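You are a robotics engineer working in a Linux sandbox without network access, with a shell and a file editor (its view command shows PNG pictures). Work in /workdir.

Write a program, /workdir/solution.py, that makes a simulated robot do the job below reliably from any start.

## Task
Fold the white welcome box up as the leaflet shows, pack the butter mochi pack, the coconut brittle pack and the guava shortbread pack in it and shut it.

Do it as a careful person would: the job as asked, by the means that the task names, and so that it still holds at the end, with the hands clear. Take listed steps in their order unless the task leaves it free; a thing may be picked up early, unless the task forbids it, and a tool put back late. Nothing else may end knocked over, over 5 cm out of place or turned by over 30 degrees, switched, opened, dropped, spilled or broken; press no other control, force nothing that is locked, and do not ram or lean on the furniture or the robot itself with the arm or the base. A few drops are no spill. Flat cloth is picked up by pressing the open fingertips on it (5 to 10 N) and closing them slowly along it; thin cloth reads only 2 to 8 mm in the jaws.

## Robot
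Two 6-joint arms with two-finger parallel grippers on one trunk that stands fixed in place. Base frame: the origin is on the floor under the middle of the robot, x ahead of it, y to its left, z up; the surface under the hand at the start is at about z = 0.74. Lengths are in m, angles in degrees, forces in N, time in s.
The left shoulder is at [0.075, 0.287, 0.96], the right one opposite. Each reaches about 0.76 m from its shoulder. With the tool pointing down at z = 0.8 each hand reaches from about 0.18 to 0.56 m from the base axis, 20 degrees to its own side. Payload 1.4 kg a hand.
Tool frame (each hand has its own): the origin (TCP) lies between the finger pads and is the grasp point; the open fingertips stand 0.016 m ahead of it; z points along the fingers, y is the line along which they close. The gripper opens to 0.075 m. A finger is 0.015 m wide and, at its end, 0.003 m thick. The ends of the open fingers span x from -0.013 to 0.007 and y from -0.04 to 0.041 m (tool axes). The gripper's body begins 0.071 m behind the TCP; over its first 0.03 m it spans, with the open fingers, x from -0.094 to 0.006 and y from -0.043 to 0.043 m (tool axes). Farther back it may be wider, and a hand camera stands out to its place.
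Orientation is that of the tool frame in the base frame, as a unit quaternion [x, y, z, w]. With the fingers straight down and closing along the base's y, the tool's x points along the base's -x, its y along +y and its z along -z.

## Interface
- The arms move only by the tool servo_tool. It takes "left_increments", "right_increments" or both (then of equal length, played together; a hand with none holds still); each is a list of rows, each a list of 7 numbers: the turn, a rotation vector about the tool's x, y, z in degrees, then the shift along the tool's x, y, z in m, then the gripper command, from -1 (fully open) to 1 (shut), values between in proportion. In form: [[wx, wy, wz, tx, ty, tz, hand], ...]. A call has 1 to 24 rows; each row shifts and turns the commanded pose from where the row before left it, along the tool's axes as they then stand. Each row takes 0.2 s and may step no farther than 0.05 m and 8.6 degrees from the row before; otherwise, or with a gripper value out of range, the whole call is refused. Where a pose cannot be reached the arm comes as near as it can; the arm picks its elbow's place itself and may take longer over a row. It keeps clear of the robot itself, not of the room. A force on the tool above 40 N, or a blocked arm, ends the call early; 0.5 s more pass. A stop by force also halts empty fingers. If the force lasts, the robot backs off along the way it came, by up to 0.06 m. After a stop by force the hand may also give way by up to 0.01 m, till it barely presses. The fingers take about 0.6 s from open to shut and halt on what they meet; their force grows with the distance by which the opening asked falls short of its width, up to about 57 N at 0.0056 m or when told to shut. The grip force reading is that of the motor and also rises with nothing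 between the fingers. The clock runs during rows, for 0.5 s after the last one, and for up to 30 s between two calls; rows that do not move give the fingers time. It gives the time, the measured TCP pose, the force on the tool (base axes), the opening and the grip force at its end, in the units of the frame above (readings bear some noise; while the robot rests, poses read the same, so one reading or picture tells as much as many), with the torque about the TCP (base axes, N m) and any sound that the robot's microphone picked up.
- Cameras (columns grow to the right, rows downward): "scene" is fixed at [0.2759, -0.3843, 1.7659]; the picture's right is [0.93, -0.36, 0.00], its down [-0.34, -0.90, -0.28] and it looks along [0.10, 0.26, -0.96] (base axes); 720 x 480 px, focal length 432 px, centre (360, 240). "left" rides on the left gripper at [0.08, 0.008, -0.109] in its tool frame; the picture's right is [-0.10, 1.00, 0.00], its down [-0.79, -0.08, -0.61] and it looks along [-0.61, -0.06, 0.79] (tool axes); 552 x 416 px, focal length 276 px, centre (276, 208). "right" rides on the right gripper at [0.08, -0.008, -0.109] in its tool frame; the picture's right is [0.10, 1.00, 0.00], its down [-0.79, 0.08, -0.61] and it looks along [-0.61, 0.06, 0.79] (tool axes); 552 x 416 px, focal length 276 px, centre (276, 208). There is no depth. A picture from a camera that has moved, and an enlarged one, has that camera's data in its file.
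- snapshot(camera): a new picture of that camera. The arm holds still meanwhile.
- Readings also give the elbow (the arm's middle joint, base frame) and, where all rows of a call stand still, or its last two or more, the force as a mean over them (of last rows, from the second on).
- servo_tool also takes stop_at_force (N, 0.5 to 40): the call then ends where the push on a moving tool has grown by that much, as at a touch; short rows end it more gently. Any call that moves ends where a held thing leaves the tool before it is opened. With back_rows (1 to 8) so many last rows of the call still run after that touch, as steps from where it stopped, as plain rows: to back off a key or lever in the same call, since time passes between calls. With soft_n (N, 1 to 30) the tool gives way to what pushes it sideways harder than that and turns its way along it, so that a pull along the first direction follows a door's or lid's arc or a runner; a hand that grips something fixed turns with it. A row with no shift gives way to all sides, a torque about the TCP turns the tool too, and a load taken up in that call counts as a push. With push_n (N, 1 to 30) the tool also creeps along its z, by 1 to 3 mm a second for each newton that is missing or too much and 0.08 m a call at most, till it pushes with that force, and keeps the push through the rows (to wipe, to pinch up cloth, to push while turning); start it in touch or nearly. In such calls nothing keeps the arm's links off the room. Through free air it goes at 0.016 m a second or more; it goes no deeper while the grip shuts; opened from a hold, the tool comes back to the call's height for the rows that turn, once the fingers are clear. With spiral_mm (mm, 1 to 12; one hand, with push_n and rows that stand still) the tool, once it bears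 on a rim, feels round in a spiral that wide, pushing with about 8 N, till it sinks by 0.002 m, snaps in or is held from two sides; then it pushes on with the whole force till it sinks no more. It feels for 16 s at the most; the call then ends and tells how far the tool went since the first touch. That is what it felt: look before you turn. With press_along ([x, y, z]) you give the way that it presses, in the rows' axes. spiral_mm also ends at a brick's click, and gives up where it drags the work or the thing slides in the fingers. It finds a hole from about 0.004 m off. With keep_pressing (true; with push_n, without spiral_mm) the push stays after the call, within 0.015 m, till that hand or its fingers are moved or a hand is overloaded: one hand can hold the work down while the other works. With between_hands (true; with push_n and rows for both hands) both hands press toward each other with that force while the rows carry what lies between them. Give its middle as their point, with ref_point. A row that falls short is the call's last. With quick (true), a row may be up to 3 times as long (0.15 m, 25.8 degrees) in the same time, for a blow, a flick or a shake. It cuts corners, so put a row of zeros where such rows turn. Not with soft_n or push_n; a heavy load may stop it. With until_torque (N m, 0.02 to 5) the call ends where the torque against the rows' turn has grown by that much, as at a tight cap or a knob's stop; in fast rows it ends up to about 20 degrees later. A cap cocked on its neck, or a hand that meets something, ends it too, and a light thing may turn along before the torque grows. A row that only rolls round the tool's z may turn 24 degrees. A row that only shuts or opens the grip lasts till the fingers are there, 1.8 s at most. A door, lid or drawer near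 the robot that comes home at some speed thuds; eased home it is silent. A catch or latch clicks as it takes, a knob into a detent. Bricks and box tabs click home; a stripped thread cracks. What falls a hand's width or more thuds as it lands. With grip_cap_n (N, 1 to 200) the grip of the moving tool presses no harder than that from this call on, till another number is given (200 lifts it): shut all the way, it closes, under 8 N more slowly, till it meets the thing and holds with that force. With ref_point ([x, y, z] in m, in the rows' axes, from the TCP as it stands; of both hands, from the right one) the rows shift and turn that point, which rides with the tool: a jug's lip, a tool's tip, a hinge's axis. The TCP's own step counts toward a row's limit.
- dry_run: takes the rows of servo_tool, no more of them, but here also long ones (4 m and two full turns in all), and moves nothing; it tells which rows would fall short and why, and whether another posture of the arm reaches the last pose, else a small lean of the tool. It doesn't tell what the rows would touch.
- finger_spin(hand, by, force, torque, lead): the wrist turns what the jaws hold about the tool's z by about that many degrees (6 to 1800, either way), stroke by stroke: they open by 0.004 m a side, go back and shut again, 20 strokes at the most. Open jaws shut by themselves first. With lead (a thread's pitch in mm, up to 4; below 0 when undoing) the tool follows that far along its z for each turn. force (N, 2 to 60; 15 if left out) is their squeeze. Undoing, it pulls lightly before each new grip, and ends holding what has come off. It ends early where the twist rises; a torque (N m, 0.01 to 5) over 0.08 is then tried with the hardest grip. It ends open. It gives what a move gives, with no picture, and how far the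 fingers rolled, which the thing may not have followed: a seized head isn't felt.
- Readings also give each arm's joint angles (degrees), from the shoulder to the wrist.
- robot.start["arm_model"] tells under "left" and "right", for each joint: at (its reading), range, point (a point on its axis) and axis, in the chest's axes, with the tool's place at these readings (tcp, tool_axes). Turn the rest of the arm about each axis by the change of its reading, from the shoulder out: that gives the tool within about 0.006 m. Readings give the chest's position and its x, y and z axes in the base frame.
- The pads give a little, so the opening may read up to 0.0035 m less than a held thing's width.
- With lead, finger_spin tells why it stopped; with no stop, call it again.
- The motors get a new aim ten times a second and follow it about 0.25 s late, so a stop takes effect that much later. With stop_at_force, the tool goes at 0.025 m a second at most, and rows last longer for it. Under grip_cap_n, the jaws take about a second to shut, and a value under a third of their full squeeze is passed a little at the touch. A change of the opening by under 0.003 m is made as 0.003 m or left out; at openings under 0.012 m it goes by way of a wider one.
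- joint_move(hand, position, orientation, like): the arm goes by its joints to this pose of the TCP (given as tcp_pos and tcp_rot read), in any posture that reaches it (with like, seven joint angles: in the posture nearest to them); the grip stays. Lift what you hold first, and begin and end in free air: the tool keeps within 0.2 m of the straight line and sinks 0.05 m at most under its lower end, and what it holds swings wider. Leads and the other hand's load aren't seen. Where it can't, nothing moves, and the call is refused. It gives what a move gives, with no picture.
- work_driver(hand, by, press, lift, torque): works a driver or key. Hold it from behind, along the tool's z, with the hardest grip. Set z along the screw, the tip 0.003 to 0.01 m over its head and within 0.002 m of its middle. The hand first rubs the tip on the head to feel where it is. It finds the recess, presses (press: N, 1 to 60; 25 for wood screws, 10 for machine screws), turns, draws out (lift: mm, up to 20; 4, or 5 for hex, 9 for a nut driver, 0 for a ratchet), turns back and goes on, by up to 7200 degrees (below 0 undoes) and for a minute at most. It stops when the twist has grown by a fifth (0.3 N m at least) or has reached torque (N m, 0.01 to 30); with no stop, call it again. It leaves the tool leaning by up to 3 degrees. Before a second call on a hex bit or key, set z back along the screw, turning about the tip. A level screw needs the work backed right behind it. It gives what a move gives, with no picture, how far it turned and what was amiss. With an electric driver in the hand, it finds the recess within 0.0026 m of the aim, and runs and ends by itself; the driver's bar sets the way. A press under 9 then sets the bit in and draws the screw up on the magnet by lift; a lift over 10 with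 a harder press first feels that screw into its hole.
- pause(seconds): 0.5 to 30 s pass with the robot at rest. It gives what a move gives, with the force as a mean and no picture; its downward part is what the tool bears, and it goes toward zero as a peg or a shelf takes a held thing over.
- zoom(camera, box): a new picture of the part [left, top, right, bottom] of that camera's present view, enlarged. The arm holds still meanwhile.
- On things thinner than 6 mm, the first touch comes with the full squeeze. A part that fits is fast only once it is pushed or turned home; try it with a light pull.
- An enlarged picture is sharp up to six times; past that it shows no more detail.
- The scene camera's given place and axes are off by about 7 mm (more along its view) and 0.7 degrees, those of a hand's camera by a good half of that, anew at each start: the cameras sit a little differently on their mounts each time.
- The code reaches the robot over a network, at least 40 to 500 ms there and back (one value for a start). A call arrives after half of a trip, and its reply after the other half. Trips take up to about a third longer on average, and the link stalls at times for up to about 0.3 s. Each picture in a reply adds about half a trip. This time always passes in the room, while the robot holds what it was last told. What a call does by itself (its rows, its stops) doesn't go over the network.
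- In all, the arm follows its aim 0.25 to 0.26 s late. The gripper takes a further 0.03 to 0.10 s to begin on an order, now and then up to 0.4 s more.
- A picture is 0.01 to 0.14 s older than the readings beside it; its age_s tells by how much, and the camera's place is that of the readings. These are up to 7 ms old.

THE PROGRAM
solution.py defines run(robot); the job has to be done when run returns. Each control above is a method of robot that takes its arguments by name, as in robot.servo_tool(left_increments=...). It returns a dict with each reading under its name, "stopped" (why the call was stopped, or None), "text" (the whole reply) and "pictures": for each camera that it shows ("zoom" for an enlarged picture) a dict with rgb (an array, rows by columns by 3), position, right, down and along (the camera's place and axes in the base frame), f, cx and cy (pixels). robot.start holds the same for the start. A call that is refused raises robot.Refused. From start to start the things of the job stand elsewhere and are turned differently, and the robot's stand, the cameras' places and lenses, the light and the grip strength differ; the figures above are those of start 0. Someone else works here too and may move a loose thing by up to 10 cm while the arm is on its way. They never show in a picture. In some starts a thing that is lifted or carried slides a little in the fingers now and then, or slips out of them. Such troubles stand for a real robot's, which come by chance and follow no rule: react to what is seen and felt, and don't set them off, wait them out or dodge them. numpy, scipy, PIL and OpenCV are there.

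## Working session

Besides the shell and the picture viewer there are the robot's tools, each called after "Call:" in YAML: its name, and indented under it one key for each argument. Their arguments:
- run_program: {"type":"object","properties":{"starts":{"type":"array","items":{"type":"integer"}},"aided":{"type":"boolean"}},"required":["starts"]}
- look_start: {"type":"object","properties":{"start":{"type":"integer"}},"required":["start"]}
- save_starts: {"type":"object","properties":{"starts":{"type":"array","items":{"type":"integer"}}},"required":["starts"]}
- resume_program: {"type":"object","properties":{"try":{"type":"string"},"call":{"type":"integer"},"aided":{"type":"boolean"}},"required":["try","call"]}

Start 0 reads:
t: 0.0
left_tcp_pos: [0.2591, 0.0895, 1.0132]
left_tcp_rot: [0.003, 1.0, 0.001, 0.002]
left_force: [-0.9, 1.9, -1.1]
left_wrist_torque: [0.03, 0.02, 0.0]
left_grip_width: 0.075
left_grip_force: 0.1
left_joint angles: [41.0, 11.2, 0.0, 84.7, 84.1, 90.2, 40.7]
left_elbow: [0.1139, 0.2529, 1.219]
right_tcp_pos: [0.3372, -0.2056, 0.953]
right_tcp_rot: [-0.002, 1.0, 0.003, 0.002]
right_force: [-0.1, 0.9, -0.3]
right_wrist_torque: [0.03, 0.0, -0.01]
right_grip_width: 0.075
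right_grip_force: 0.1
right_joint angles: [16.3, 13.7, 0.0, 95.3, 70.7, 89.6, 16.0]
right_elbow: [0.1388, -0.277, 1.2159]
chest position: [-0.0002, 0.0002, 0.9599]
chest axes: [[1.0, -0.0004, 0.0], [0.0004, 1.0, 0.0], [0.0, 0.0, 1.0]]
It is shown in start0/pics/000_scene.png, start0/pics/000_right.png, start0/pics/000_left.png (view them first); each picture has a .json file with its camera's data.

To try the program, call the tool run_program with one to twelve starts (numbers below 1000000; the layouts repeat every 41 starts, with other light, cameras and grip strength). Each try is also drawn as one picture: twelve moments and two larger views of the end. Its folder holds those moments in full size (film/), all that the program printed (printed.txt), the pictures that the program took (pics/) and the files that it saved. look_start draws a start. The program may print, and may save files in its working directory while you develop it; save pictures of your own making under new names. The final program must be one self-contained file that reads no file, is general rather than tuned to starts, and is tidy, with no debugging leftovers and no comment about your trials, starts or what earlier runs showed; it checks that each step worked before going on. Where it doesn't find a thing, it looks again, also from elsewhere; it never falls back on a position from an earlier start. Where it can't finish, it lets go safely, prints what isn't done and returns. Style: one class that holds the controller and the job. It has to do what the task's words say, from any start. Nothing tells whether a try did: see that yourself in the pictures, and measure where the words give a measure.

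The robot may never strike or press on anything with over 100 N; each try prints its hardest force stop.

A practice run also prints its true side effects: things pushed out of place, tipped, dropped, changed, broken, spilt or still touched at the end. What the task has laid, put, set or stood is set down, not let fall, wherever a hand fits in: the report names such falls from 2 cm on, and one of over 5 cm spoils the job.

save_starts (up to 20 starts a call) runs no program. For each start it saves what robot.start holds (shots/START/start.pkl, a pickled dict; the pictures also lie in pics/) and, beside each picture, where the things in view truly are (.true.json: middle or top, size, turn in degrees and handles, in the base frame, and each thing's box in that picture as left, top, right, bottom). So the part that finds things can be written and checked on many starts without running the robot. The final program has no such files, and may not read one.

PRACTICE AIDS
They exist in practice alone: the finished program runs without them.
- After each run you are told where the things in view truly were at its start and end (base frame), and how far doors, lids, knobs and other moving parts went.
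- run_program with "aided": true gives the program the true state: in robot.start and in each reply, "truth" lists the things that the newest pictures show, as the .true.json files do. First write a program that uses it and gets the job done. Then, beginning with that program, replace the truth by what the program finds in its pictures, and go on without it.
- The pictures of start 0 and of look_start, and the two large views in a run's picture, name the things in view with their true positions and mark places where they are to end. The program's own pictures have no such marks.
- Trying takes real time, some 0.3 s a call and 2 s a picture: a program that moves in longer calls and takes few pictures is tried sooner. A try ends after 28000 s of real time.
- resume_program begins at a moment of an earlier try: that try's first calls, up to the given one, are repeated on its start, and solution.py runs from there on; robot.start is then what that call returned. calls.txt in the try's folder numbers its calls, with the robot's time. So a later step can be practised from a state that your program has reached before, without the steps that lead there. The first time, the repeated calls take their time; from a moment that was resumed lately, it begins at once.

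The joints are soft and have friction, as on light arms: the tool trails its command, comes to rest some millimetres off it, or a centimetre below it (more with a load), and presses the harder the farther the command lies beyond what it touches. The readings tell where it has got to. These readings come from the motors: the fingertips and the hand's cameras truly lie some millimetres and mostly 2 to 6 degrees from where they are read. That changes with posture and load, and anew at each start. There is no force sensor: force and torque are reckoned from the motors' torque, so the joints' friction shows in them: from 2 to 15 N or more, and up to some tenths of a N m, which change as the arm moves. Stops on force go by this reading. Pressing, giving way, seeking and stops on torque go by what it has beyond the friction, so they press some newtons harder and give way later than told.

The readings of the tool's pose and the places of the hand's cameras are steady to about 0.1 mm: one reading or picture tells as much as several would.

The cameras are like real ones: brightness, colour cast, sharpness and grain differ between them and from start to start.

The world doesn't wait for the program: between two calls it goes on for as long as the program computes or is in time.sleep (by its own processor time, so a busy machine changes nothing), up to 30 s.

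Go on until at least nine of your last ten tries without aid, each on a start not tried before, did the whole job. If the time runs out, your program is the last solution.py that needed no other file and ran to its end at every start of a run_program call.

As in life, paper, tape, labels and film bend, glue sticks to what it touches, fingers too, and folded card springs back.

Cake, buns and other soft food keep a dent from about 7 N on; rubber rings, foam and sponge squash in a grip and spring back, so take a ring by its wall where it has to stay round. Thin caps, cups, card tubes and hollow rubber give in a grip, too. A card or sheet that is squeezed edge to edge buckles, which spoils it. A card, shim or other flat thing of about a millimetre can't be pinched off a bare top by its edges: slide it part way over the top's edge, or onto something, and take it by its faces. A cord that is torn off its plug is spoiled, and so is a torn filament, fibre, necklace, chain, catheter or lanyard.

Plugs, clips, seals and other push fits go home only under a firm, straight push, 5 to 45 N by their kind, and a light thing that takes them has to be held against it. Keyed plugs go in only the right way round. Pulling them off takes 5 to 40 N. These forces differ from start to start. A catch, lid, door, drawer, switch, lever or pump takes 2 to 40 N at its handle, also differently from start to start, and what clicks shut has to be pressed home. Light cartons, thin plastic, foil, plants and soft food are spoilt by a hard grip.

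```bash
cd /workdir; ls -laR . | head -50; cat start0/pics/*.json; nproc; free -g; python3 -V; pip list 2>/dev/null | head -50
```

```text
.:
total 16
drwxr-xr-x  4 agent agent 4096 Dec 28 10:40 .
drwxr-xr-x 22 root  root  4096 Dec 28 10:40 ..
drwxr-xr-x  2 agent agent 4096 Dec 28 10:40 pics
drwxr-xr-x  3 agent agent 4096 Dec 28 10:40 start0

./pics:
total 8
drwxr-xr-x 2 agent agent 4096 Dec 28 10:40 .
drwxr-xr-x 4 agent agent 4096 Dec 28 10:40 ..

./start0:
total 12
drwxr-xr-x 3 agent agent 4096 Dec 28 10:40 .
drwxr-xr-x 4 agent agent 4096 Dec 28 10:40 ..
drwxr-xr-x 2 agent agent 4096 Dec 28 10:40 pics

./start0/pics:
total 1340
drwxr-xr-x 2 agent agent   4096 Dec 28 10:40 .
drwxr-xr-x 3 agent agent   4096 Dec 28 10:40 ..
-rw-r--r-- 1 agent agent    198 Jan  1  1970 000_left.json
-rw-r--r-- 1 agent agent 370049 Jan  1  1970 000_left.png
-rw-r--r-- 1 agent agent    196 Jan  1  1970 000_right.json
-rw-r--r-- 1 agent agent 331571 Jan  1  1970 000_right.png
-rw-r--r-- 1 agent agent    199 Jan  1  1970 000_scene.json
-rw-r--r-- 1 agent agent 643939 Jan  1  1970 000_scene.png
{"position": [0.1792, 0.0977, 1.1221], "right": [0.1041, 0.9946, 0.0013], "down": [0.785, -0.0829, 0.6139], "along": [0.6106, -0.0629, -0.7894], "f": 275.9, "cx": 276.0, "cy": 208.0, "age_s": 0.037}{"position": [0.2575, -0.2134, 1.0611], "right": [-0.1014, 0.9948, 0.0067], "down": [0.7859, 0.076, 0.6136], "along": [0.61, 0.0676, -0.7895], "f": 275.9, "cx": 276.0, "cy": 208.0, "age_s": 0.022}{"position": [0.2759, -0.3843, 1.7659], "right": [0.9335, -0.3586, 0.0], "down": [-0.3444, -0.8964, -0.2791], "along": [0.1001, 0.2605, -0.9603], "f": 432.4, "cx": 360.0, "cy": 240.0, "age_s": 0.037}2
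               total        used        free      shared  buff/cache   available
Mem:               3           0           3           0           0           3
Swap:              0           0           0
Python 3.13.15
```

View /workdir/start0/pics/000_scene.png

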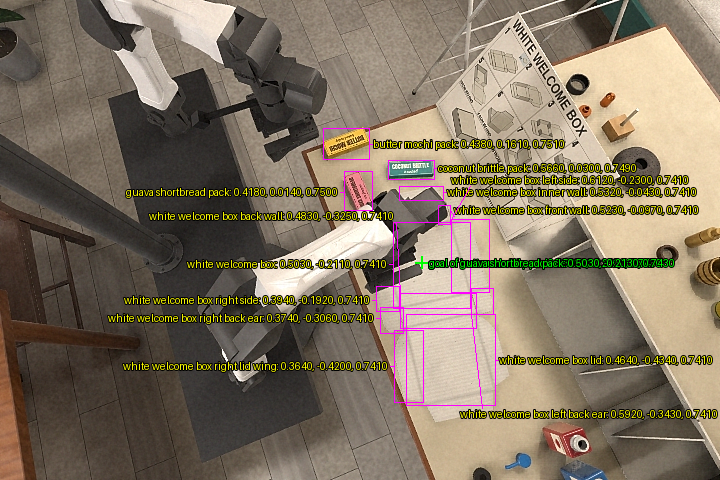

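View /workdir/start0/pics/000_right.png

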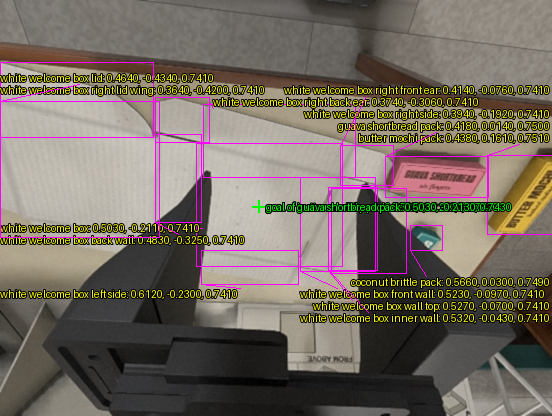

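View /workdir/start0/pics/000_left.png

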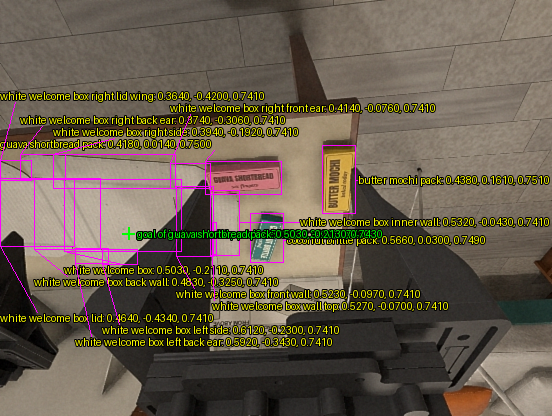

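Call:
save_starts:
  starts: [0,1,2,3,4,5,6,7,8,9,10,11,12,13,14,15,16,17,18,19]

```text
shots/0: start.pkl, pics/000_scene.true.json, pics/000_right.true.json, pics/000_left.true.json
shots/1: start.pkl, pics/000_scene.true.json, pics/000_right.true.json, pics/000_left.true.json
shots/2: start.pkl, pics/000_scene.true.json, pics/000_right.true.json, pics/000_left.true.json
shots/3: start.pkl, pics/000_scene.true.json, pics/000_right.true.json, pics/000_left.true.json
shots/4: start.pkl, pics/000_scene.true.json, pics/000_right.true.json, pics/000_left.true.json
shots/5: start.pkl, pics/000_scene.true.json, pics/000_right.true.json, pics/000_left.true.json
shots/6: start.pkl, pics/000_scene.true.json, pics/000_right.true.json, pics/000_left.true.json
shots/7: start.pkl, pics/000_scene.true.json, pics/000_right.true.json, pics/000_left.true.json
shots/8: start.pkl, pics/000_scene.true.json, pics/000_right.true.json, pics/000_left.true.json
shots/9: start.pkl, pics/000_scene.true.json, pics/000_right.true.json, pics/000_left.true.json
shots/10: start.pkl, pics/000_scene.true.json, pics/000_right.true.json, pics/000_left.true.json
shots/11: start.pkl, pics/000_scene.true.json, pics/000_right.true.json, pics/000_left.true.json
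shots/12: start.pkl, pics/000_scene.true.json, pics/000_right.true.json, pics/000_left.true.json
shots/13: start.pkl, pics/000_scene.true.json, pics/000_right.true.json, pics/000_left.true.json
shots/14: start.pkl, pics/000_scene.true.json, pics/000_right.true.json, pics/000_left.true.json
shots/15: start.pkl, pics/000_scene.true.json, pics/000_right.true.json, pics/000_left.true.json
shots/16: start.pkl, pics/000_scene.true.json, pics/000_right.true.json, pics/000_left.true.json
shots/17: start.pkl, pics/000_scene.true.json, pics/000_right.true.json, pics/000_left.true.json
shots/18: start.pkl, pics/000_scene.true.json, pics/000_right.true.json, pics/000_left.true.json
shots/19: start.pkl, pics/000_scene.true.json, pics/000_right.true.json, pics/000_left.true.json
```

```bash
cd /workdir; ls -R shots | head -30; cat shots/0/pics/*scene*.true.json; python3 -c "
import pickle
d=pickle.load(open('shots/0/start.pkl','rb'))
for k,v in d.items():
    if k!='pictures': print(k,v)
"
```

```text
shots:
0
1
10
11
12
13
14
15
16
17
18
19
2
3
4
5
6
7
8
9

shots/0:
pics
start.pkl

shots/0/pics:
000_left.json
000_left.png
000_left.true.json
{"time_s": 0.0, "things": [{"name": "white welcome box", "centre": [0.503, -0.211, 0.741], "size": [0.173, 0.183, 0.003], "yaw": 170.0, "tilt": 0, "foot_top_z": [0.74, 0.743], "box": [393, 222, 470, 308]}, {"name": "butter mochi pack", "centre": [0.438, 0.161, 0.751], "size": [0.044, 0.115, 0.022], "yaw": 90.0, "tilt": 0, "foot_top_z": [0.74, 0.762], "box": [323, 128, 369, 159]}, {"name": "white welcome box inside", "top": [0.503, -0.213, 0.743], "size": [0.146, 0.146], "yaw": 170.0}, {"name": "coconut brittle pack", "centre": [0.566, 0.03, 0.749], "size": [0.04, 0.115, 0.018], "yaw": -109.0, "tilt": 0, "foot_top_z": [0.74, 0.758], "box": [388,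 160, 434, 179]}, {"name": "guava shortbread pack", "centre": [0.418, 0.014, 0.75], "size": [0.042, 0.115, 0.02], "yaw": 0.0, "tilt": 0, "foot_top_z": [0.74, 0.76], "box": [344, 171, 372, 210]}, {"name": "white welcome box right side", "centre": [0.394, -0.192, 0.741], "moves": "turns", "axis": [0.17, 0.99, 0.0], "pivot": [0.418, -0.196, 0.741], "now": 0.0, "shut_open": [90.0, 0.0], "box": [376, 286, 399, 311]}, {"name": "white welcome box right back ear", "centre": [0.374, -0.306, 0.741], "handles": [[0.375, -0.327, 0.741]], "moves": "turns", "axis": [-0.99, 0.17, 0.0], "pivot": [0.378, -0.279, 0.741], "now": 0.0, "shut_open": [90.0, 0.0], "box": [380, 307, 403, 333]}, {"name": "white welcome box right front ear", "centre": [0.414, -0.076, 0.741], "handles": [[0.422, -0.055, 0.741]], "moves": "turns", "axis": [0.99, -0.17, 0.0], "pivot": [0.408, -0.105, 0.741], "now": -0.0, "shut_open": [90.0, 0.0]}, {"name": "white welcome box back wall", "centre": [0.483, -0.325, 0.741], "moves": "turns", "axis": [-0.99, 0.17, 0.0], "pivot": [0.487, -0.301, 0.741], "now": -0.0, "shut_open": [90.0, 0.0], "box": [400, 293, 476, 328]}, {"name": "white welcome box right lid wing", "centre": [0.364, -0.42, 0.741], "handles": [[0.349, -0.428, 0.741]], "moves": "turns", "axis": [0.17, 0.99, 0.0], "pivot": [0.383, -0.42, 0.741], "now": 0.0, "shut_open": [90.0, 0.0], "box": [394, 330, 423, 402]}, {"name": "white welcome box front wall", "centre": [0.523, -0.097, 0.741], "moves": "turns", "axis": [0.99, -0.17, 0.0], "pivot": [0.518, -0.121, 0.741], "now": -0.0, "shut_open": [90.0, 0.0], "box": [438, 205, 450, 224]}, {"name": "white welcome box wall top", "centre": [0.527, -0.07, 0.741], "moves": "turns", "axis": [0.99, -0.17, 0.0], "pivot": [0.527, -0.074, 0.741], "now": -0.0, "shut_open": [90.0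, 0.0]}, {"name": "white welcome box inner wall", "centre": [0.532, -0.043, 0.741], "handles": [[0.535, -0.028, 0.741]], "moves": "turns", "axis": [0.99, -0.17, 0.0], "pivot": [0.528, -0.067, 0.741], "now": 0.0, "shut_open": [90.0, 0.0], "box": [399, 186, 443, 200]}, {"name": "white welcome box lid", "centre": [0.464, -0.434, 0.741], "moves": "turns", "axis": [-0.99, 0.17, 0.0], "pivot": [0.479, -0.349, 0.741], "now": 0.0, "shut_open": [90.0, 0.0], "box": [406, 314, 495, 405]}, {"name": "white welcome box left side", "centre": [0.612, -0.23, 0.741], "moves": "turns", "axis": [-0.17, -0.99, 0.0], "pivot": [0.588, -0.226, 0.741], "now": 0.0, "shut_open": [90.0, 0.0], "box": [451, 219, 489, 292]}, {"name": "white welcome box left back ear", "centre": [0.592, -0.343, 0.741], "handles": [[0.579, -0.362, 0.741]], "moves": "turns", "axis": [-0.99, 0.17, 0.0], "pivot": [0.597, -0.317, 0.741], "now": 0.0, "shut_open": [90.0, 0.0], "box": [471, 288, 493, 314]}]}stopped None
text t: 0.0
left_tcp_pos: [0.2591, 0.0895, 1.0132]
left_tcp_rot: [0.003, 1.0, 0.001, 0.002]
left_force: [-0.9, 1.9, -1.1]
left_wrist_torque: [0.03, 0.02, 0.0]
left_grip_width: 0.075
left_grip_force: 0.1
left_joint angles: [41.0, 11.2, 0.0, 84.7, 84.1, 90.2, 40.7]
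left_elbow: [0.1139, 0.2529, 1.219]
right_tcp_pos: [0.3372, -0.2056, 0.953]
right_tcp_rot: [-0.002, 1.0, 0.003, 0.002]
right_force: [-0.1, 0.9, -0.3]
right_wrist_torque: [0.03, 0.0, -0.01]
right_grip_width: 0.075
right_grip_force: 0.1
right_joint angles: [16.3, 13.7, 0.0, 95.3, 70.7, 89.6, 16.0]
right_elbow: [0.1388, -0.277, 1.2159]
chest position: [-0.0002, 0.0002, 0.9599]
chest axes: [[1.0, -0.0004, 0.0], [0.0004, 1.0, 0.0], [0.0, 0.0, 1.0]]
t 0.0
left_tcp_pos [0.2591, 0.0895, 1.0132]
left_tcp_rot [0.003, 1.0, 0.001, 0.002]
left_force [-0.9, 1.9, -1.1]
left_wrist_torque [0.03, 0.02, 0.0]
left_grip_width 0.075
left_grip_force 0.1
left_joint angles [41.0, 11.2, 0.0, 84.7, 84.1, 90.2, 40.7]
left_elbow [0.1139, 0.2529, 1.219]
right_tcp_pos [0.3372, -0.2056, 0.953]
right_tcp_rot [-0.002, 1.0, 0.003, 0.002]
right_force [-0.1, 0.9, -0.3]
right_wrist_torque [0.03, 0.0, -0.01]
right_grip_width 0.075
right_grip_force 0.1
right_joint angles [16.3, 13.7, 0.0, 95.3, 70.7, 89.6, 16.0]
right_elbow [0.1388, -0.277, 1.2159]
chest position [-0.0002, 0.0002, 0.9599]
chest axes [[1.0, -0.0004, 0.0], [0.0004, 1.0, 0.0], [0.0, 0.0, 1.0]]
arm_model {'left': {'at': [41.01, 11.19, 0.0, 84.65, 84.05, 90.19, 40.65], 'range': [[-148.0, 173.0], [-88.0, 118.0], [0.0, 0.0], [2.0, 175.0], [-88.0, 88.0], [2.0, 178.0], [-118.0, 118.0]], 'point': [[0.06, 0.3, -0.0409], [0.0751, 0.2869, 0.0], [0.0751, 0.2869, 0.0], [0.1137, 0.2532, 0.259], [0.3023, 0.0893, 0.2937], [0.3322, 0.0633, 0.2198], [0.3025, 0.0893, 0.1844]], 'axis': [[0.0, 0.0, -1.0], [0.6562, 0.7546, 0.0], [0.0, 0.0, 0.0], [0.6562, 0.7546, 0.0], [0.6562, 0.7546, 0.0], [0.7546, -0.6562, 0.0019], [-0.0035, -0.0012, 1.0]], 'slides': [False, False, False, False, False, False, False], 'tcp': [0.259, 0.0897, 0.0533], 'tool_axes': [[-1.0, 0.0062, -0.0035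], [0.0062, 1.0, 0.0013], [0.0035, 0.0012, -1.0]]}, 'right': {'at': [16.28, 13.72, 0.0, 95.3, 70.71, 89.63, 16.01], 'range': [[-148.0, 173.0], [-88.0, 118.0], [0.0, 0.0], [2.0, 175.0], [-88.0, 88.0], [2.0, 178.0], [-118.0, 118.0]], 'point': [[0.06, -0.3, -0.0409], [0.0792, -0.2944, 0.0], [0.0792, -0.2944, 0.0], [0.1393, -0.2768, 0.2565], [0.3804, -0.2064, 0.2333], [0.4187, -0.1952, 0.1595], [0.3808, -0.2061, 0.124]], 'axis': [[0.0, 0.0, 1.0], [-0.2804, 0.9599, 0.0], [0.0, 0.0, 0.0], [-0.2804, 0.9599, 0.0], [-0.2804, 0.9599, 0.0], [-0.9599, -0.2804, -0.0047], [0.0027, 0.0076, -1.0]], 'slides': [False, False, False, False, False, False, False], 'tcp': [0.3372, -0.2053, -0.0071], 'tool_axes': [[-1.0, -0.0047, -0.0027], [-0.0048, 1.0, 0.0076], [0.0027, 0.0076, -1.0]]}}
```

```bash
cd /workdir; python3 -c "
import pickle, json, numpy as np
from PIL import Image
ims=[]
for s in range(20):
    d=pickle.load(open(f'shots/{s}/start.pkl','rb'))
    ims.append(d['pictures']['scene']['rgb'])
    t=json.load(open(f'shots/{s}/pics/000_scene.true.json'))['things']
    print(s, [(x['name'][:12],x['centre'],x['size'],x['yaw']) for x in t if 'size' in x and 'centre' in x])
    print('   ', d['pictures']['scene']['position'], d['left_tcp_pos'], d['right_tcp_pos'])
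for k in range(0,20,6):
    a=ims[k:k+6]
    while len(a)<6: a.append(np.zeros_like(a[0]))
    Image.fromarray(np.vstack([np.hstack(a[i:i+2]) for i in (0,2,4)])).save(f'pics/m{k}.png')
"
```

```text
0 [('white welcom', [0.503, -0.211, 0.741], [0.173, 0.183, 0.003], 170.0), ('butter mochi', [0.438, 0.161, 0.751], [0.044, 0.115, 0.022], 90.0), ('coconut brit', [0.566, 0.03, 0.749], [0.04, 0.115, 0.018], -109.0), ('guava shortb', [0.418, 0.014, 0.75], [0.042, 0.115, 0.02], 0.0)]
    [ 0.2759 -0.3843  1.7659] [0.2591, 0.0895, 1.0132] [0.3372, -0.2056, 0.953]
1 [('white welcom', [0.462, -0.087, 0.741], [0.173, 0.183, 0.003], 145.0), ('butter mochi', [0.425, 0.216, 0.751], [0.044, 0.115, 0.022], -94.0), ('coconut brit', [0.582, 0.191, 0.749], [0.04, 0.115, 0.018], 171.0), ('guava shortb', [0.419, 0.141, 0.75], [0.042, 0.115, 0.02], -91.0)]
    [ 0.2035 -0.2135  1.7576] [0.3576, 0.1666, 0.9522] [0.2623, -0.0758, 0.99]
2 [('white welcom', [0.478, -0.1, 0.741], [0.173, 0.183, 0.003], 169.0), ('butter mochi', [0.445, 0.218, 0.751], [0.044, 0.115, 0.022], -91.0), ('coconut brit', [0.611, 0.229, 0.749], [0.04, 0.115, 0.018], -109.0), ('guava shortb', [0.529, 0.146, 0.75], [0.042, 0.115, 0.02], -87.0)]
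    [ 0.14   -0.1336  2.1237] [0.3159, 0.2374, 1.0216] [0.2677, -0.0609, 0.9785]
3 [('white welcom', [0.464, -0.207, 0.741], [0.173, 0.183, 0.003], 154.0), ('butter mochi', [0.381, 0.003, 0.751], [0.044, 0.115, 0.022], 142.0), ('coconut brit', [0.549, 0.1, 0.749], [0.04, 0.115, 0.018], -106.0), ('guava shortb', [0.527, 0.026, 0.75], [0.042, 0.115, 0.02], 94.0)]
    [ 0.2102 -0.229   1.778 ] [0.3224, 0.0869, 0.9521] [0.291, -0.163, 0.9949]
4 [('white welcom', [0.424, -0.199, 0.741], [0.173, 0.183, 0.003], 158.0), ('butter mochi', [0.304, 0.16, 0.751], [0.044, 0.115, 0.022], 85.0), ('coconut brit', [0.478, 0.074, 0.749], [0.04, 0.115, 0.018], -61.0), ('guava shortb', [0.333, 0.06, 0.75], [0.042, 0.115, 0.02], -122.0)]
    [ 0.0347 -0.4324  2.0968] [0.2675, 0.0549, 0.9518] [0.3457, -0.1897, 0.9522]
5 [('white welcom', [0.519, -0.19, 0.741], [0.173, 0.183, 0.003], 170.0), ('butter mochi', [0.431, 0.134, 0.751], [0.044, 0.115, 0.022], 91.0), ('coconut brit', [0.577, 0.183, 0.749], [0.04, 0.115, 0.018], -99.0), ('guava shortb', [0.583, 0.083, 0.75], [0.042, 0.115, 0.02], -98.0)]
    [ 0.067  -0.2687  2.1026] [0.3558, 0.1733, 0.9521] [0.2536, -0.0993, 1.0087]
6 [('white welcom', [0.404, -0.141, 0.741], [0.173, 0.183, 0.003], 162.0), ('butter mochi', [0.291, 0.138, 0.751], [0.044, 0.115, 0.022], -169.0), ('coconut brit', [0.516, 0.181, 0.749], [0.04, 0.115, 0.018], 11.0), ('guava shortb', [0.406, 0.194, 0.75], [0.042, 0.115, 0.02], 109.0)]
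    [-0.2576 -1.3607  1.8726] [0.3568, 0.1689, 0.9519] [0.308, -0.1279, 0.9522]
7 [('white welcom', [0.433, -0.182, 0.741], [0.173, 0.183, 0.003], -157.0), ('butter mochi', [0.389, 0.157, 0.751], [0.044, 0.115, 0.022], 85.0), ('coconut brit', [0.534, 0.199, 0.749], [0.04, 0.115, 0.018], -95.0), ('guava shortb', [0.563, 0.099, 0.75], [0.042, 0.115, 0.02], 105.0)]
    [ 0.1887 -0.1268  1.8892] [0.3352, 0.5158, 0.9517] [0.3136, -0.1179, 0.9519]
8 [('white welcom', [0.493, -0.238, 0.741], [0.173, 0.183, 0.003], 167.0), ('butter mochi', [0.378, 0.078, 0.751], [0.044, 0.115, 0.022], -99.0), ('coconut brit', [0.573, 0.08, 0.749], [0.04, 0.115, 0.018], 113.0), ('guava shortb', [0.356, -0.004, 0.75], [0.042, 0.115, 0.02], -105.0)]
    [ 0.0593 -0.3517  2.1293] [0.2689, 0.0566, 0.9833] [0.3629, -0.2319, 0.953]
9 [('white welcom', [0.467, -0.248, 0.741], [0.173, 0.183, 0.003], 146.0), ('butter mochi', [0.394, 0.123, 0.751], [0.044, 0.115, 0.022], -70.0), ('coconut brit', [0.563, 0.129, 0.749], [0.04, 0.115, 0.018], -93.0), ('guava shortb', [0.549, 0.024, 0.75], [0.042, 0.115, 0.02], -109.0)]
    [ 0.1865 -0.4082  1.7657] [0.3175, 0.1025, 0.9761] [0.342, -0.1965, 0.953]
10 [('white welcom', [0.466, -0.078, 0.741], [0.173, 0.183, 0.003], -154.0), ('butter mochi', [0.423, 0.197, 0.751], [0.044, 0.115, 0.022], 60.0), ('coconut brit', [0.564, 0.231, 0.749], [0.04, 0.115, 0.018], 102.0), ('guava shortb', [0.607, 0.129, 0.75], [0.042, 0.115, 0.02], -85.0)]
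    [0.2605 0.1245 1.7395] [0.3435, 0.1948, 0.9518] [0.3082, -0.1253, 0.9521]
11 [('white welcom', [0.452, -0.168, 0.741], [0.173, 0.183, 0.003], 175.0), ('butter mochi', [0.276, 0.094, 0.751], [0.044, 0.115, 0.022], 176.0), ('coconut brit', [0.421, 0.2, 0.749], [0.04, 0.115, 0.018], 88.0), ('guava shortb', [0.383, 0.111, 0.75], [0.042, 0.115, 0.02], -101.0)]
    [ 0.1424 -0.4159  1.7566] [0.3176, 0.1038, 0.9518] [0.2973, -0.1526, 1.0119]
12 [('white welcom', [0.466, -0.237, 0.741], [0.173, 0.183, 0.003], 180.0), ('butter mochi', [0.315, -0.006, 0.751], [0.044, 0.115, 0.022], 147.0), ('coconut brit', [0.523, 0.09, 0.749], [0.04, 0.115, 0.018], -98.0), ('guava shortb', [0.493, 0.006, 0.75], [0.042, 0.115, 0.02], 94.0)]
    [-0.0103 -1.1763  1.5967] [0.3706, 0.4582, 0.9475] [0.3259, -0.2222, 0.953]
13 [('white welcom', [0.414, -0.212, 0.741], [0.173, 0.183, 0.003], -153.0), ('butter mochi', [0.355, 0.068, 0.751], [0.044, 0.115, 0.022], 175.0), ('coconut brit', [0.461, 0.145, 0.749], [0.04, 0.115, 0.018], -113.0), ('guava shortb', [0.495, 0.027, 0.75], [0.042, 0.115, 0.02], -92.0)]
    [ 0.1933 -0.0435  1.8905] [0.3582, 0.4786, 0.9515] [0.286, -0.1726, 1.0048]
14 [('white welcom', [0.492, -0.24, 0.741], [0.173, 0.183, 0.003], 152.0), ('butter mochi', [0.403, 0.119, 0.751], [0.044, 0.115, 0.022], -93.0), ('coconut brit', [0.598, 0.014, 0.749], [0.04, 0.115, 0.018], -116.0), ('guava shortb', [0.443, 0.018, 0.75], [0.042, 0.115, 0.02], 117.0)]
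    [ 0.2112 -0.3876  1.8603] [0.3648, 0.468, 0.9498] [0.3373, -0.2051, 0.9518]
15 [('white welcom', [0.379, -0.133, 0.741], [0.173, 0.183, 0.003], -174.0), ('butter mochi', [0.296, 0.124, 0.751], [0.044, 0.115, 0.022], -60.0), ('coconut brit', [0.488, 0.18, 0.749], [0.04, 0.115, 0.018], -93.0), ('guava shortb', [0.526, 0.082, 0.75], [0.042, 0.115, 0.02], -81.0)]
    [-0.0512 -0.7598  1.4316] [0.3496, 0.1841, 0.9521] [0.2562, -0.0931, 1.0134]
16 [('white welcom', [0.419, -0.211, 0.741], [0.173, 0.183, 0.003], 161.0), ('butter mochi', [0.37, 0.08, 0.751], [0.044, 0.115, 0.022], 145.0), ('coconut brit', [0.505, 0.145, 0.749], [0.04, 0.115, 0.018], -81.0), ('guava shortb', [0.532, 0.058, 0.75], [0.042, 0.115, 0.02], -108.0)]
    [ 0.2387 -0.1582  1.7863] [0.3134, 0.1115, 0.9524] [0.2861, -0.1725, 0.9911]
17 [('white welcom', [0.413, -0.199, 0.741], [0.173, 0.183, 0.003], -176.0), ('butter mochi', [0.333, 0.186, 0.751], [0.044, 0.115, 0.022], -90.0), ('coconut brit', [0.354, 0.084, 0.749], [0.04, 0.115, 0.018], -101.0), ('guava shortb', [0.502, 0.138, 0.75], [0.042, 0.115, 0.02], -32.0)]
    [ 0.0479 -0.1267  2.1262] [0.3118, 0.1195, 0.9521] [0.3048, -0.1362, 1.0012]
18 [('white welcom', [0.485, -0.26, 0.741], [0.173, 0.183, 0.003], 156.0), ('butter mochi', [0.436, 0.08, 0.751], [0.044, 0.115, 0.022], -96.0), ('coconut brit', [0.638, 0.009, 0.749], [0.04, 0.115, 0.018], 23.0), ('guava shortb', [0.444, -0.001, 0.75], [0.042, 0.115, 0.02], 90.0)]
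    [ 0.0844 -0.3622  2.2018] [0.2912, 0.4114, 0.9937] [0.2974, -0.2599, 0.9754]
19 [('white welcom', [0.424, -0.077, 0.741], [0.173, 0.183, 0.003], -165.0), ('butter mochi', [0.336, 0.244, 0.751], [0.044, 0.115, 0.022], -109.0), ('coconut brit', [0.468, 0.259, 0.749], [0.04, 0.115, 0.018], 150.0), ('guava shortb', [0.439, 0.164, 0.75], [0.042, 0.115, 0.02], 90.0)]
    [0.2188 0.0802 1.7926] [0.3122, 0.2414, 1.0256] [0.2712, -0.0348, 0.9521]
```

View /workdir/pics/m0.png

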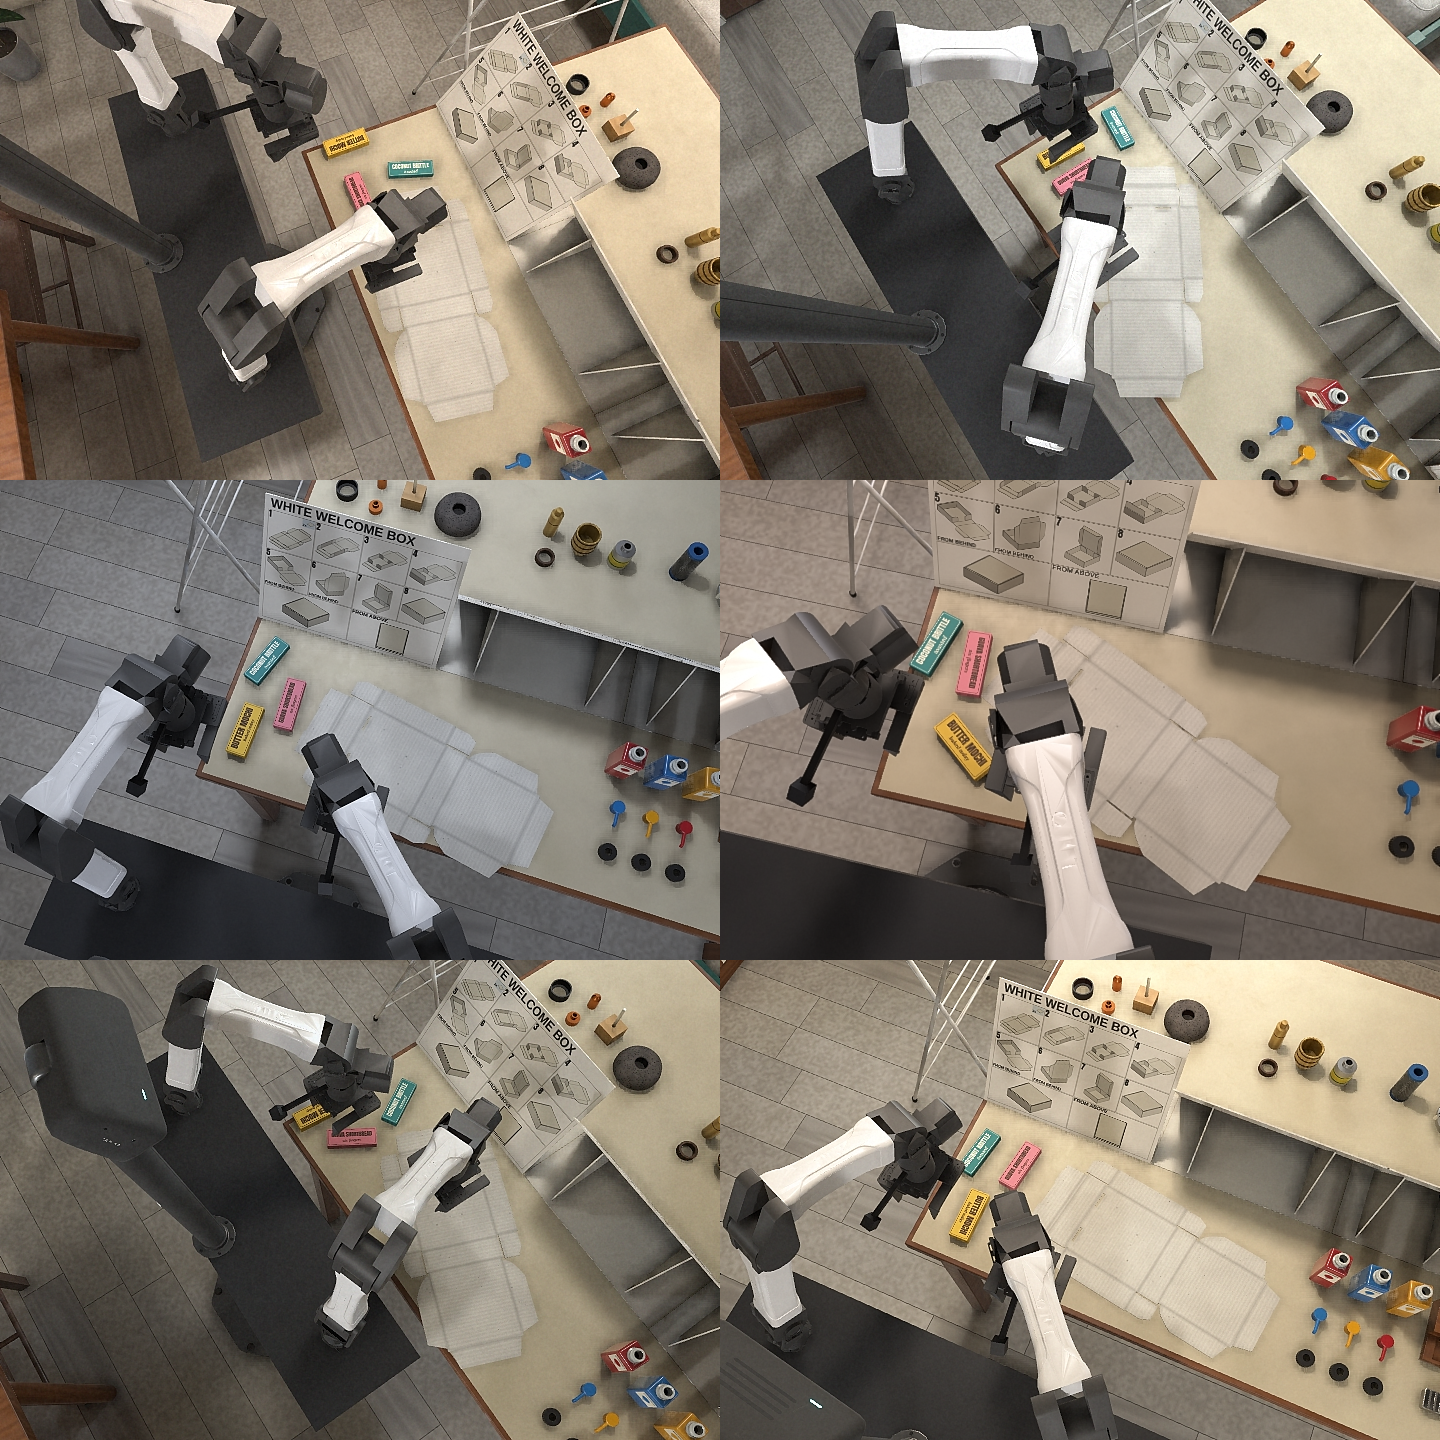

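```bash
cd /workdir; cat > solution.py <<'EOF'
import numpy as np
from PIL import Image
def run(robot):
    print(robot.start.get('truth'))
    r=robot.joint_move(hand='left', position=[0.2,0.45,1.05], orientation=[0,1,0,0])
    print(r['text'])
    r=robot.joint_move(hand='right', position=[0.15,-0.6,1.05], orientation=[0,1,0,0])
    print(r['text'])
    r=robot.snapshot(camera='scene')
    print(r.keys(), r['text'])
    for t in r.get('truth',[]): print(t)
    for box in ([250,0,480,200],[260,10,380,100],[360,20,480,120],[250,70,370,160],[350,90,470,190],[280,180,580,410],[280,190,440,320],[420,250,580,400]):
        r=robot.zoom(camera='scene', box=box)
        print(r['text'], r['pictures']['zoom']['rgb'].shape)
EOF
```

```text
(no output)
```

Call:
run_program:
  starts: [2]
  aided: true

```text
start 2: the program crashed; ended at 0 s after 1 calls; force stops 0; side effects: none; picture: runs/002_start2/film.png
truly, at the start (base frame, m): white welcome box middle [0.478, -0.1, 0.741], turned 169.0 degrees; butter mochi pack middle [0.445, 0.218, 0.751], turned -91.0 degrees; white welcome box inside top [0.478, -0.102, 0.743], turned 169.0 degrees; coconut brittle pack middle [0.611, 0.229, 0.749], turned -109.0 degrees; guava shortbread pack middle [0.529, 0.146, 0.75], turned -87.0 degrees; white welcome box right side middle [0.369, -0.078, 0.741], turned to 0.0 degrees (shut 90.0, open 0.0); white welcome box right back ear middle [0.347, -0.191, 0.741], turned to 0.0 degrees (shut 90.0, open 0.0); white welcome box right front ear middle [0.392, 0.037, 0.741], turned to -0.0 degrees (shut 90.0, open 0.0); white welcome box back wall middle [0.455, -0.213, 0.741], turned to -0.0 degrees (shut 90.0, open 0.0); white welcome box front wall middle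 [0.501, 0.014, 0.741], turned to -0.0 degrees (shut 90.0, open 0.0); white welcome box right lid wing middle [0.334, -0.305, 0.741], turned to 0.0 degrees (shut 90.0, open 0.0); white welcome box wall top middle [0.506, 0.041, 0.741], turned to -0.0 degrees (shut 90.0, open 0.0); white welcome box inner wall middle [0.511, 0.067, 0.741], turned to 0.0 degrees (shut 90.0, open 0.0); white welcome box lid middle [0.434, -0.322, 0.741], turned to 0.0 degrees (shut 90.0, open 0.0); white welcome box left side middle [0.587, -0.121, 0.741], turned to 0.0 degrees (shut 90.0, open 0.0); white welcome box left back ear middle [0.564, -0.234, 0.741], turned to 0.0 degrees (shut 90.0, open 0.0)
truly, at the end (base frame, m): white welcome box middle [0.478, -0.1, 0.741], turned 169.0 degrees; butter mochi pack middle [0.445, 0.218, 0.751], turned -91.0 degrees; white welcome box inside top [0.478, -0.102, 0.743], turned 169.0 degrees; coconut brittle pack middle [0.611, 0.229, 0.749], turned -109.0 degrees; guava shortbread pack middle [0.529, 0.146, 0.75], turned -87.0 degrees; white welcome box right side middle [0.369, -0.078, 0.741], turned to 0.0 degrees (shut 90.0, open 0.0); white welcome box right back ear middle [0.347, -0.191, 0.741], turned to 0.0 degrees (shut 90.0, open 0.0); white welcome box right front ear middle [0.392, 0.037, 0.741], turned to -0.0 degrees (shut 90.0, open 0.0); white welcome box back wall middle [0.455, -0.213, 0.741], turned to -0.0 degrees (shut 90.0, open 0.0); white welcome box front wall middle [0.501, 0.014, 0.741], turned to -0.0 degrees (shut 90.0, open 0.0); white welcome box right lid wing middle [0.334, -0.305, 0.741], turned to 0.0 degrees (shut 90.0, open 0.0); white welcome box wall top middle [0.506, 0.041, 0.741], turned to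 -0.0 degrees (shut 90.0, open 0.0); white welcome box inner wall middle [0.511, 0.067, 0.741], turned to 0.0 degrees (shut 90.0, open 0.0); white welcome box lid middle [0.434, -0.322, 0.741], turned to 0.0 degrees (shut 90.0, open 0.0); white welcome box left side middle [0.587, -0.121, 0.741], turned to 0.0 degrees (shut 90.0, open 0.0); white welcome box left back ear middle [0.564, -0.234, 0.741], turned to 0.0 degrees (shut 90.0, open 0.0)
truly, parts that move: white welcome box right side turns from 90 (shut) to 0 (open) degrees: 0 at the start, 0 to 0 on the way, 0 at the end; white welcome box right back ear turns from 90 (shut) to 0 (open) degrees: 0 at the start, 0 to 0 on the way, 0 at the end; white welcome box right front ear turns from 90 (shut) to 0 (open) degrees: -0 at the start, -0 to -0 on the way, -0 at the end; white welcome box back wall turns from 90 (shut) to 0 (open) degrees: -0 at the start, -0 to -0 on the way, -0 at the end; white welcome box front wall turns from 90 (shut) to 0 (open) degrees: -0 at the start, -0 to -0 on the way, -0 at the end; white welcome box right lid wing turns from 90 (shut) to 0 (open) degrees: 0 at the start, 0 to 0 on the way, 0 at the end; white welcome box wall top turns from 90 (shut) to 0 (open) degrees: -0 at the start, -0 to -0 on the way, -0 at the end; white welcome box inner wall turns from 90 (shut) to 0 (open) degrees: 0 at the start, 0 to 0 on the way, 0 at the end
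.0, 0.0]}, {'name': 'white welcome box right front ear', 'centre': [0.392, 0.037, 0.741], 'handles': [[0.401, 0.058, 0.741]], 'moves': 'turns', 'axis': [0.98, -0.19, 0.0], 'pivot': [0.386, 0.008, 0.741], 'now': -0.0, 'shut_open': [90.0, 0.0]}, {'name': 'white welcome box back wall', 'centre': [0.455, -0.213, 0.741], 'moves': 'turns', 'axis': [-0.98, 0.19, 0.0], 'pivot': [0.46, -0.19, 0.741], 'now': -0.0, 'shut_open': [90.0, 0.0]}, {'name': 'white welcome box front wall', 'centre': [0.501, 0.014, 0.741], 'moves': 'turns', 'axis': [0.98, -0.19, 0.0], 'pivot': [0.496, -0.01, 0.741], 'now': -0.0, 'shut_open': [90.0, 0.0]}, {'name': 'white welcome box right lid wing', 'centre': [0.334, -0.305, 0.741], 'handles': [[0.319, -0.313, 0.741]], 'moves': 'turns', 'axis': [0.19, 0.98, 0.0], 'pivot': [0.353, -0.306, 0.741], 'now': 0.0, 'shut_open': [90.0, 0.0]}, {'name': 'white welcome box wall top', 'centre': [0.506, 0.041, 0.741], 'moves': 'turns', 'axis': [0.98, -0.19, 0.0], 'pivot': [0.505, 0.037, 0.741], 'now': -0.0, 'shut_open': [90.0, 0.0]}, {'name': 'white welcome box inner wall', 'centre': [0.511, 0.067, 0.741], 'handles': [[0.514, 0.082, 0.741]], 'moves': 'turns', 'axis': [0.98, -0.19, 0.0], 'pivot': [0.506, 0.044, 0.741], 'now': 0.0, 'shut_open': [90.0, 0.0]}, {'name': 'white welcome box lid', 'centre': [0.434, -0.322, 0.741], 'moves': 'turns', 'axis': [-0.98, 0.19, 0.0], 'pivot': [0.451, -0.237, 0.741], 'now': 0.0, 'shut_open': [90.0, 0.0]}, {'name': 'white welcome box left side', 'centre': [0.587, -0.121, 0.741], 'moves': 'turns', 'axis': [-0.19, -0.98, 0.0], 'pivot': [0.563, -0.117, 0.741], 'now': 0.0, 'shut_open': [90.0, 0.0]}, {'name': 'white welcome box left back ear', 'centre': [0.564, -0.234, 0.741], 'handles': [[0.55, -0.253, 0.741]], 'moves': 'turns', 'axis': [-0.98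, 0.19, 0.0], 'pivot': [0.57, -0.208, 0.741], 'now': 0.0, 'shut_open': [90.0, 0.0]}]
Traceback (most recent call last):
  File "solution.py", line 5, in run
    r=robot.joint_move(hand='left', position=[0.2,0.45,1.05], orientation=[0,1,0,0])
Refused: it found no way there; nothing moved
```

```bash
cd /workdir; cat > solution.py <<'EOF'
import numpy as np
from scipy.spatial.transform import Rotation as Rot
def move(robot, st, hand, p, R=None, g=-1):
    p0=np.array(st[hand+'_tcp_pos']); R0=Rot.from_quat(st[hand+'_tcp_rot'])
    R=R0 if R is None else R
    rv=(R0.inv()*R).as_rotvec()
    n=int(max(1,np.ceil(np.linalg.norm(p-p0)/0.03),np.ceil(np.degrees(np.linalg.norm(rv))/8)))
    rows=[]
    for i in range(n):
        Ri=R0*Rot.from_rotvec(rv*i/n)
        rows.append([*np.degrees(rv/n),*Ri.inv().apply((p-p0)/n),g])
    return robot.servo_tool(**{hand+'_increments':[[float(x) for x in r] for r in rows]})
def run(robot):
    r=move(robot,robot.start,'left',np.array([0.25,0.5,1.0]))
    print(r['text'], r['pictures'].keys())
    r=move(robot,r,'right',np.array([0.2,-0.55,1.0]))
    print(r['text'])
    r=robot.snapshot(camera='scene')
    print(r.keys(), r['text'])
    for t in r.get('truth',[]): print(t)
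    for box in ([250,0,480,200],[260,10,380,100],[360,20,480,120],[250,70,370,160],[350,90,470,190],[280,180,580,410],[280,190,440,320],[420,250,580,400]):
        r=robot.zoom(camera='scene', box=box)
        print(r['text'], r['pictures']['zoom']['rgb'].shape)
EOF
```

```text
(no output)
```

Call:
run_program:
  starts: [2]
  aided: true

```text
start 2: the program ran to its end; ended at 13 s after 11 calls; force stops 0; side effects: none; picture: runs/003_start2/film.png
truly, at the start (base frame, m): white welcome box middle [0.478, -0.1, 0.741], turned 169.0 degrees; butter mochi pack middle [0.445, 0.218, 0.751], turned -91.0 degrees; white welcome box inside top [0.478, -0.102, 0.743], turned 169.0 degrees; coconut brittle pack middle [0.611, 0.229, 0.749], turned -109.0 degrees; guava shortbread pack middle [0.529, 0.146, 0.75], turned -87.0 degrees; white welcome box right side middle [0.369, -0.078, 0.741], turned to 0.0 degrees (shut 90.0, open 0.0); white welcome box right back ear middle [0.347, -0.191, 0.741], turned to 0.0 degrees (shut 90.0, open 0.0); white welcome box right front ear middle [0.392, 0.037, 0.741], turned to -0.0 degrees (shut 90.0, open 0.0); white welcome box back wall middle [0.455, -0.213, 0.741], turned to -0.0 degrees (shut 90.0, open 0.0); white welcome box front wall middle [0.501, 0.014, 0.741], turned to -0.0 degrees (shut 90.0, open 0.0); white welcome box right lid wing middle [0.334, -0.305, 0.741], turned to 0.0 degrees (shut 90.0, open 0.0); white welcome box wall top middle [0.506, 0.041, 0.741], turned to -0.0 degrees (shut 90.0, open 0.0); white welcome box inner wall middle [0.511, 0.067, 0.741], turned to 0.0 degrees (shut 90.0, open 0.0); white welcome box lid middle [0.434, -0.322, 0.741], turned to 0.0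 degrees (shut 90.0, open 0.0); white welcome box left side middle [0.587, -0.121, 0.741], turned to 0.0 degrees (shut 90.0, open 0.0); white welcome box left back ear middle [0.564, -0.234, 0.741], turned to 0.0 degrees (shut 90.0, open 0.0)
truly, at the end (base frame, m): white welcome box middle [0.478, -0.1, 0.741], turned 169.0 degrees; butter mochi pack middle [0.445, 0.218, 0.751], turned -91.0 degrees; white welcome box inside top [0.478, -0.102, 0.743], turned 169.0 degrees; coconut brittle pack middle [0.611, 0.229, 0.749], turned -109.0 degrees; guava shortbread pack middle [0.529, 0.146, 0.75], turned -87.0 degrees; white welcome box lid flap middle [0.413, -0.426, 0.741], turned to 0.0 degrees (shut 90.0, open 0.0); white welcome box right lid wing middle [0.334, -0.305, 0.741], turned to 0.0 degrees (shut 90.0, open 0.0); white welcome box lid middle [0.434, -0.322, 0.741], turned to 0.0 degrees (shut 90.0, open 0.0)
truly, parts that move: white welcome box right side turns from 90 (shut) to 0 (open) degrees: 0 at the start, 0 to 0 on the way, 0 at the end; white welcome box right back ear turns from 90 (shut) to 0 (open) degrees: 0 at the start, 0 to 0 on the way, 0 at the end; white welcome box right front ear turns from 90 (shut) to 0 (open) degrees: -0 at the start, -0 to -0 on the way, -0 at the end; white welcome box back wall turns from 90 (shut) to 0 (open) degrees: -0 at the start, -0 to -0 on the way, -0 at the end; white welcome box front wall turns from 90 (shut) to 0 (open) degrees: -0 at the start, -0 to -0 on the way, -0 at the end; white welcome box right lid wing turns from 90 (shut) to 0 (open) degrees: 0 at the start, 0 to 0 on the way, 0 at the end; white welcome box wall top turns from 90 (shut) to 0 (open) degrees: -0 at the start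, -0 to -0 on the way, -0 at the end; white welcome box inner wall turns from 90 (shut) to 0 (open) degrees: 0 at the start, 0 to 0 on the way, 0 at the end
ip_width: 0.0749
left_grip_force: 0.1
left_joint angles: [-40.6, 7.9, 0.0, 91.9, 80.1, 90.3, -40.7]
left_elbow: [0.1029, 0.3361, 1.222]
right_tcp_pos: [0.1995, -0.5512, 1.0007]
right_tcp_rot: [0.0, 1.0, -0.004, 0.003]
right_force: [-2.3, 3.8, -2.3]
right_wrist_torque: [-0.04, 0.05, -0.07]
right_grip_width: 0.0749
right_grip_force: 0.1
right_joint angles: [-53.8, 8.2, 0.0, 91.0, 80.3, 90.1, -53.8]
right_elbow: [0.094, -0.347, 1.2209]
right joints allow a turn about the tool's z of: [180.0, -60.0]
chest position: [-0.0001, -0.0002, 0.9599]
chest axes: [[1.0, 0.0, 0.0], [0.0, 1.0, 0.0], [0.0, 0.0, 1.0]]
dict_keys(['stopped', 'text', 'taken', 'truth', 'pictures']) taken
{'name': 'white welcome box', 'centre': [0.478, -0.1, 0.741], 'size': [0.173, 0.183, 0.003], 'yaw': 169.0, 'tilt': 0, 'foot_top_z': [0.74, 0.743]}
{'name': 'butter mochi pack', 'centre': [0.445, 0.218, 0.751], 'size': [0.044, 0.115, 0.022], 'yaw': -91.0, 'tilt': 0, 'foot_top_z': [0.74, 0.762]}
{'name': 'white welcome box inside', 'top': [0.478, -0.102, 0.743], 'size': [0.146, 0.146], 'yaw': 169.0}
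{'name': 'coconut brittle pack', 'centre': [0.611, 0.229, 0.749], 'size': [0.04, 0.115, 0.018], 'yaw': -109.0, 'tilt': 0, 'foot_top_z': [0.74, 0.758]}
{'name': 'guava shortbread pack', 'centre': [0.529, 0.146, 0.75], 'size': [0.042, 0.115, 0.02], 'yaw': -87.0, 'tilt': 0, 'foot_top_z': [0.74, 0.76]}
{'name': 'white welcome box lid flap', 'centre': [0.413, -0.426, 0.741], 'handles': [[0.411, -0.438, 0.741]], 'moves': 'turns', 'axis': [-0.98, 0.19, 0.0], 'pivot': [0.417, -0.407, 0.741], 'now': 0.0, 'shut_open': [90.0, 0.0]}
{'name': 'white welcome box right lid wing', 'centre': [0.334, -0.305, 0.741], 'handles': [[0.319, -0.313, 0.741]], 'moves': 'turns', 'axis': [0.19, 0.98, 0.0], 'pivot': [0.353, -0.306, 0.741], 'now': 0.0, 'shut_open': [90.0, 0.0]}
{'name': 'white welcome box lid', 'centre': [0.434, -0.322, 0.741], 'moves': 'turns', 'axis': [-0.98, 0.19, 0.0], 'pivot': [0.451, -0.237, 0.741], 'now': 0.0, 'shut_open': [90.0, 0.0]}
2.40 times; it has an f, cx and cy of its own (480, 720, 3)
5.33 times; it has an f, cx and cy of its own (480, 720, 3)
4.80 times; it has an f, cx and cy of its own (480, 720, 3)
5.33 times; it has an f, cx and cy of its own (480, 720, 3)
4.80 times; it has an f, cx and cy of its own (480, 720, 3)
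2.09 times; it has an f, cx and cy of its own (480, 720, 3)
3.69 times; it has an f, cx and cy of its own (480, 720, 3)
3.20 times; it has an f, cx and cy of its own (480, 720, 3)
```

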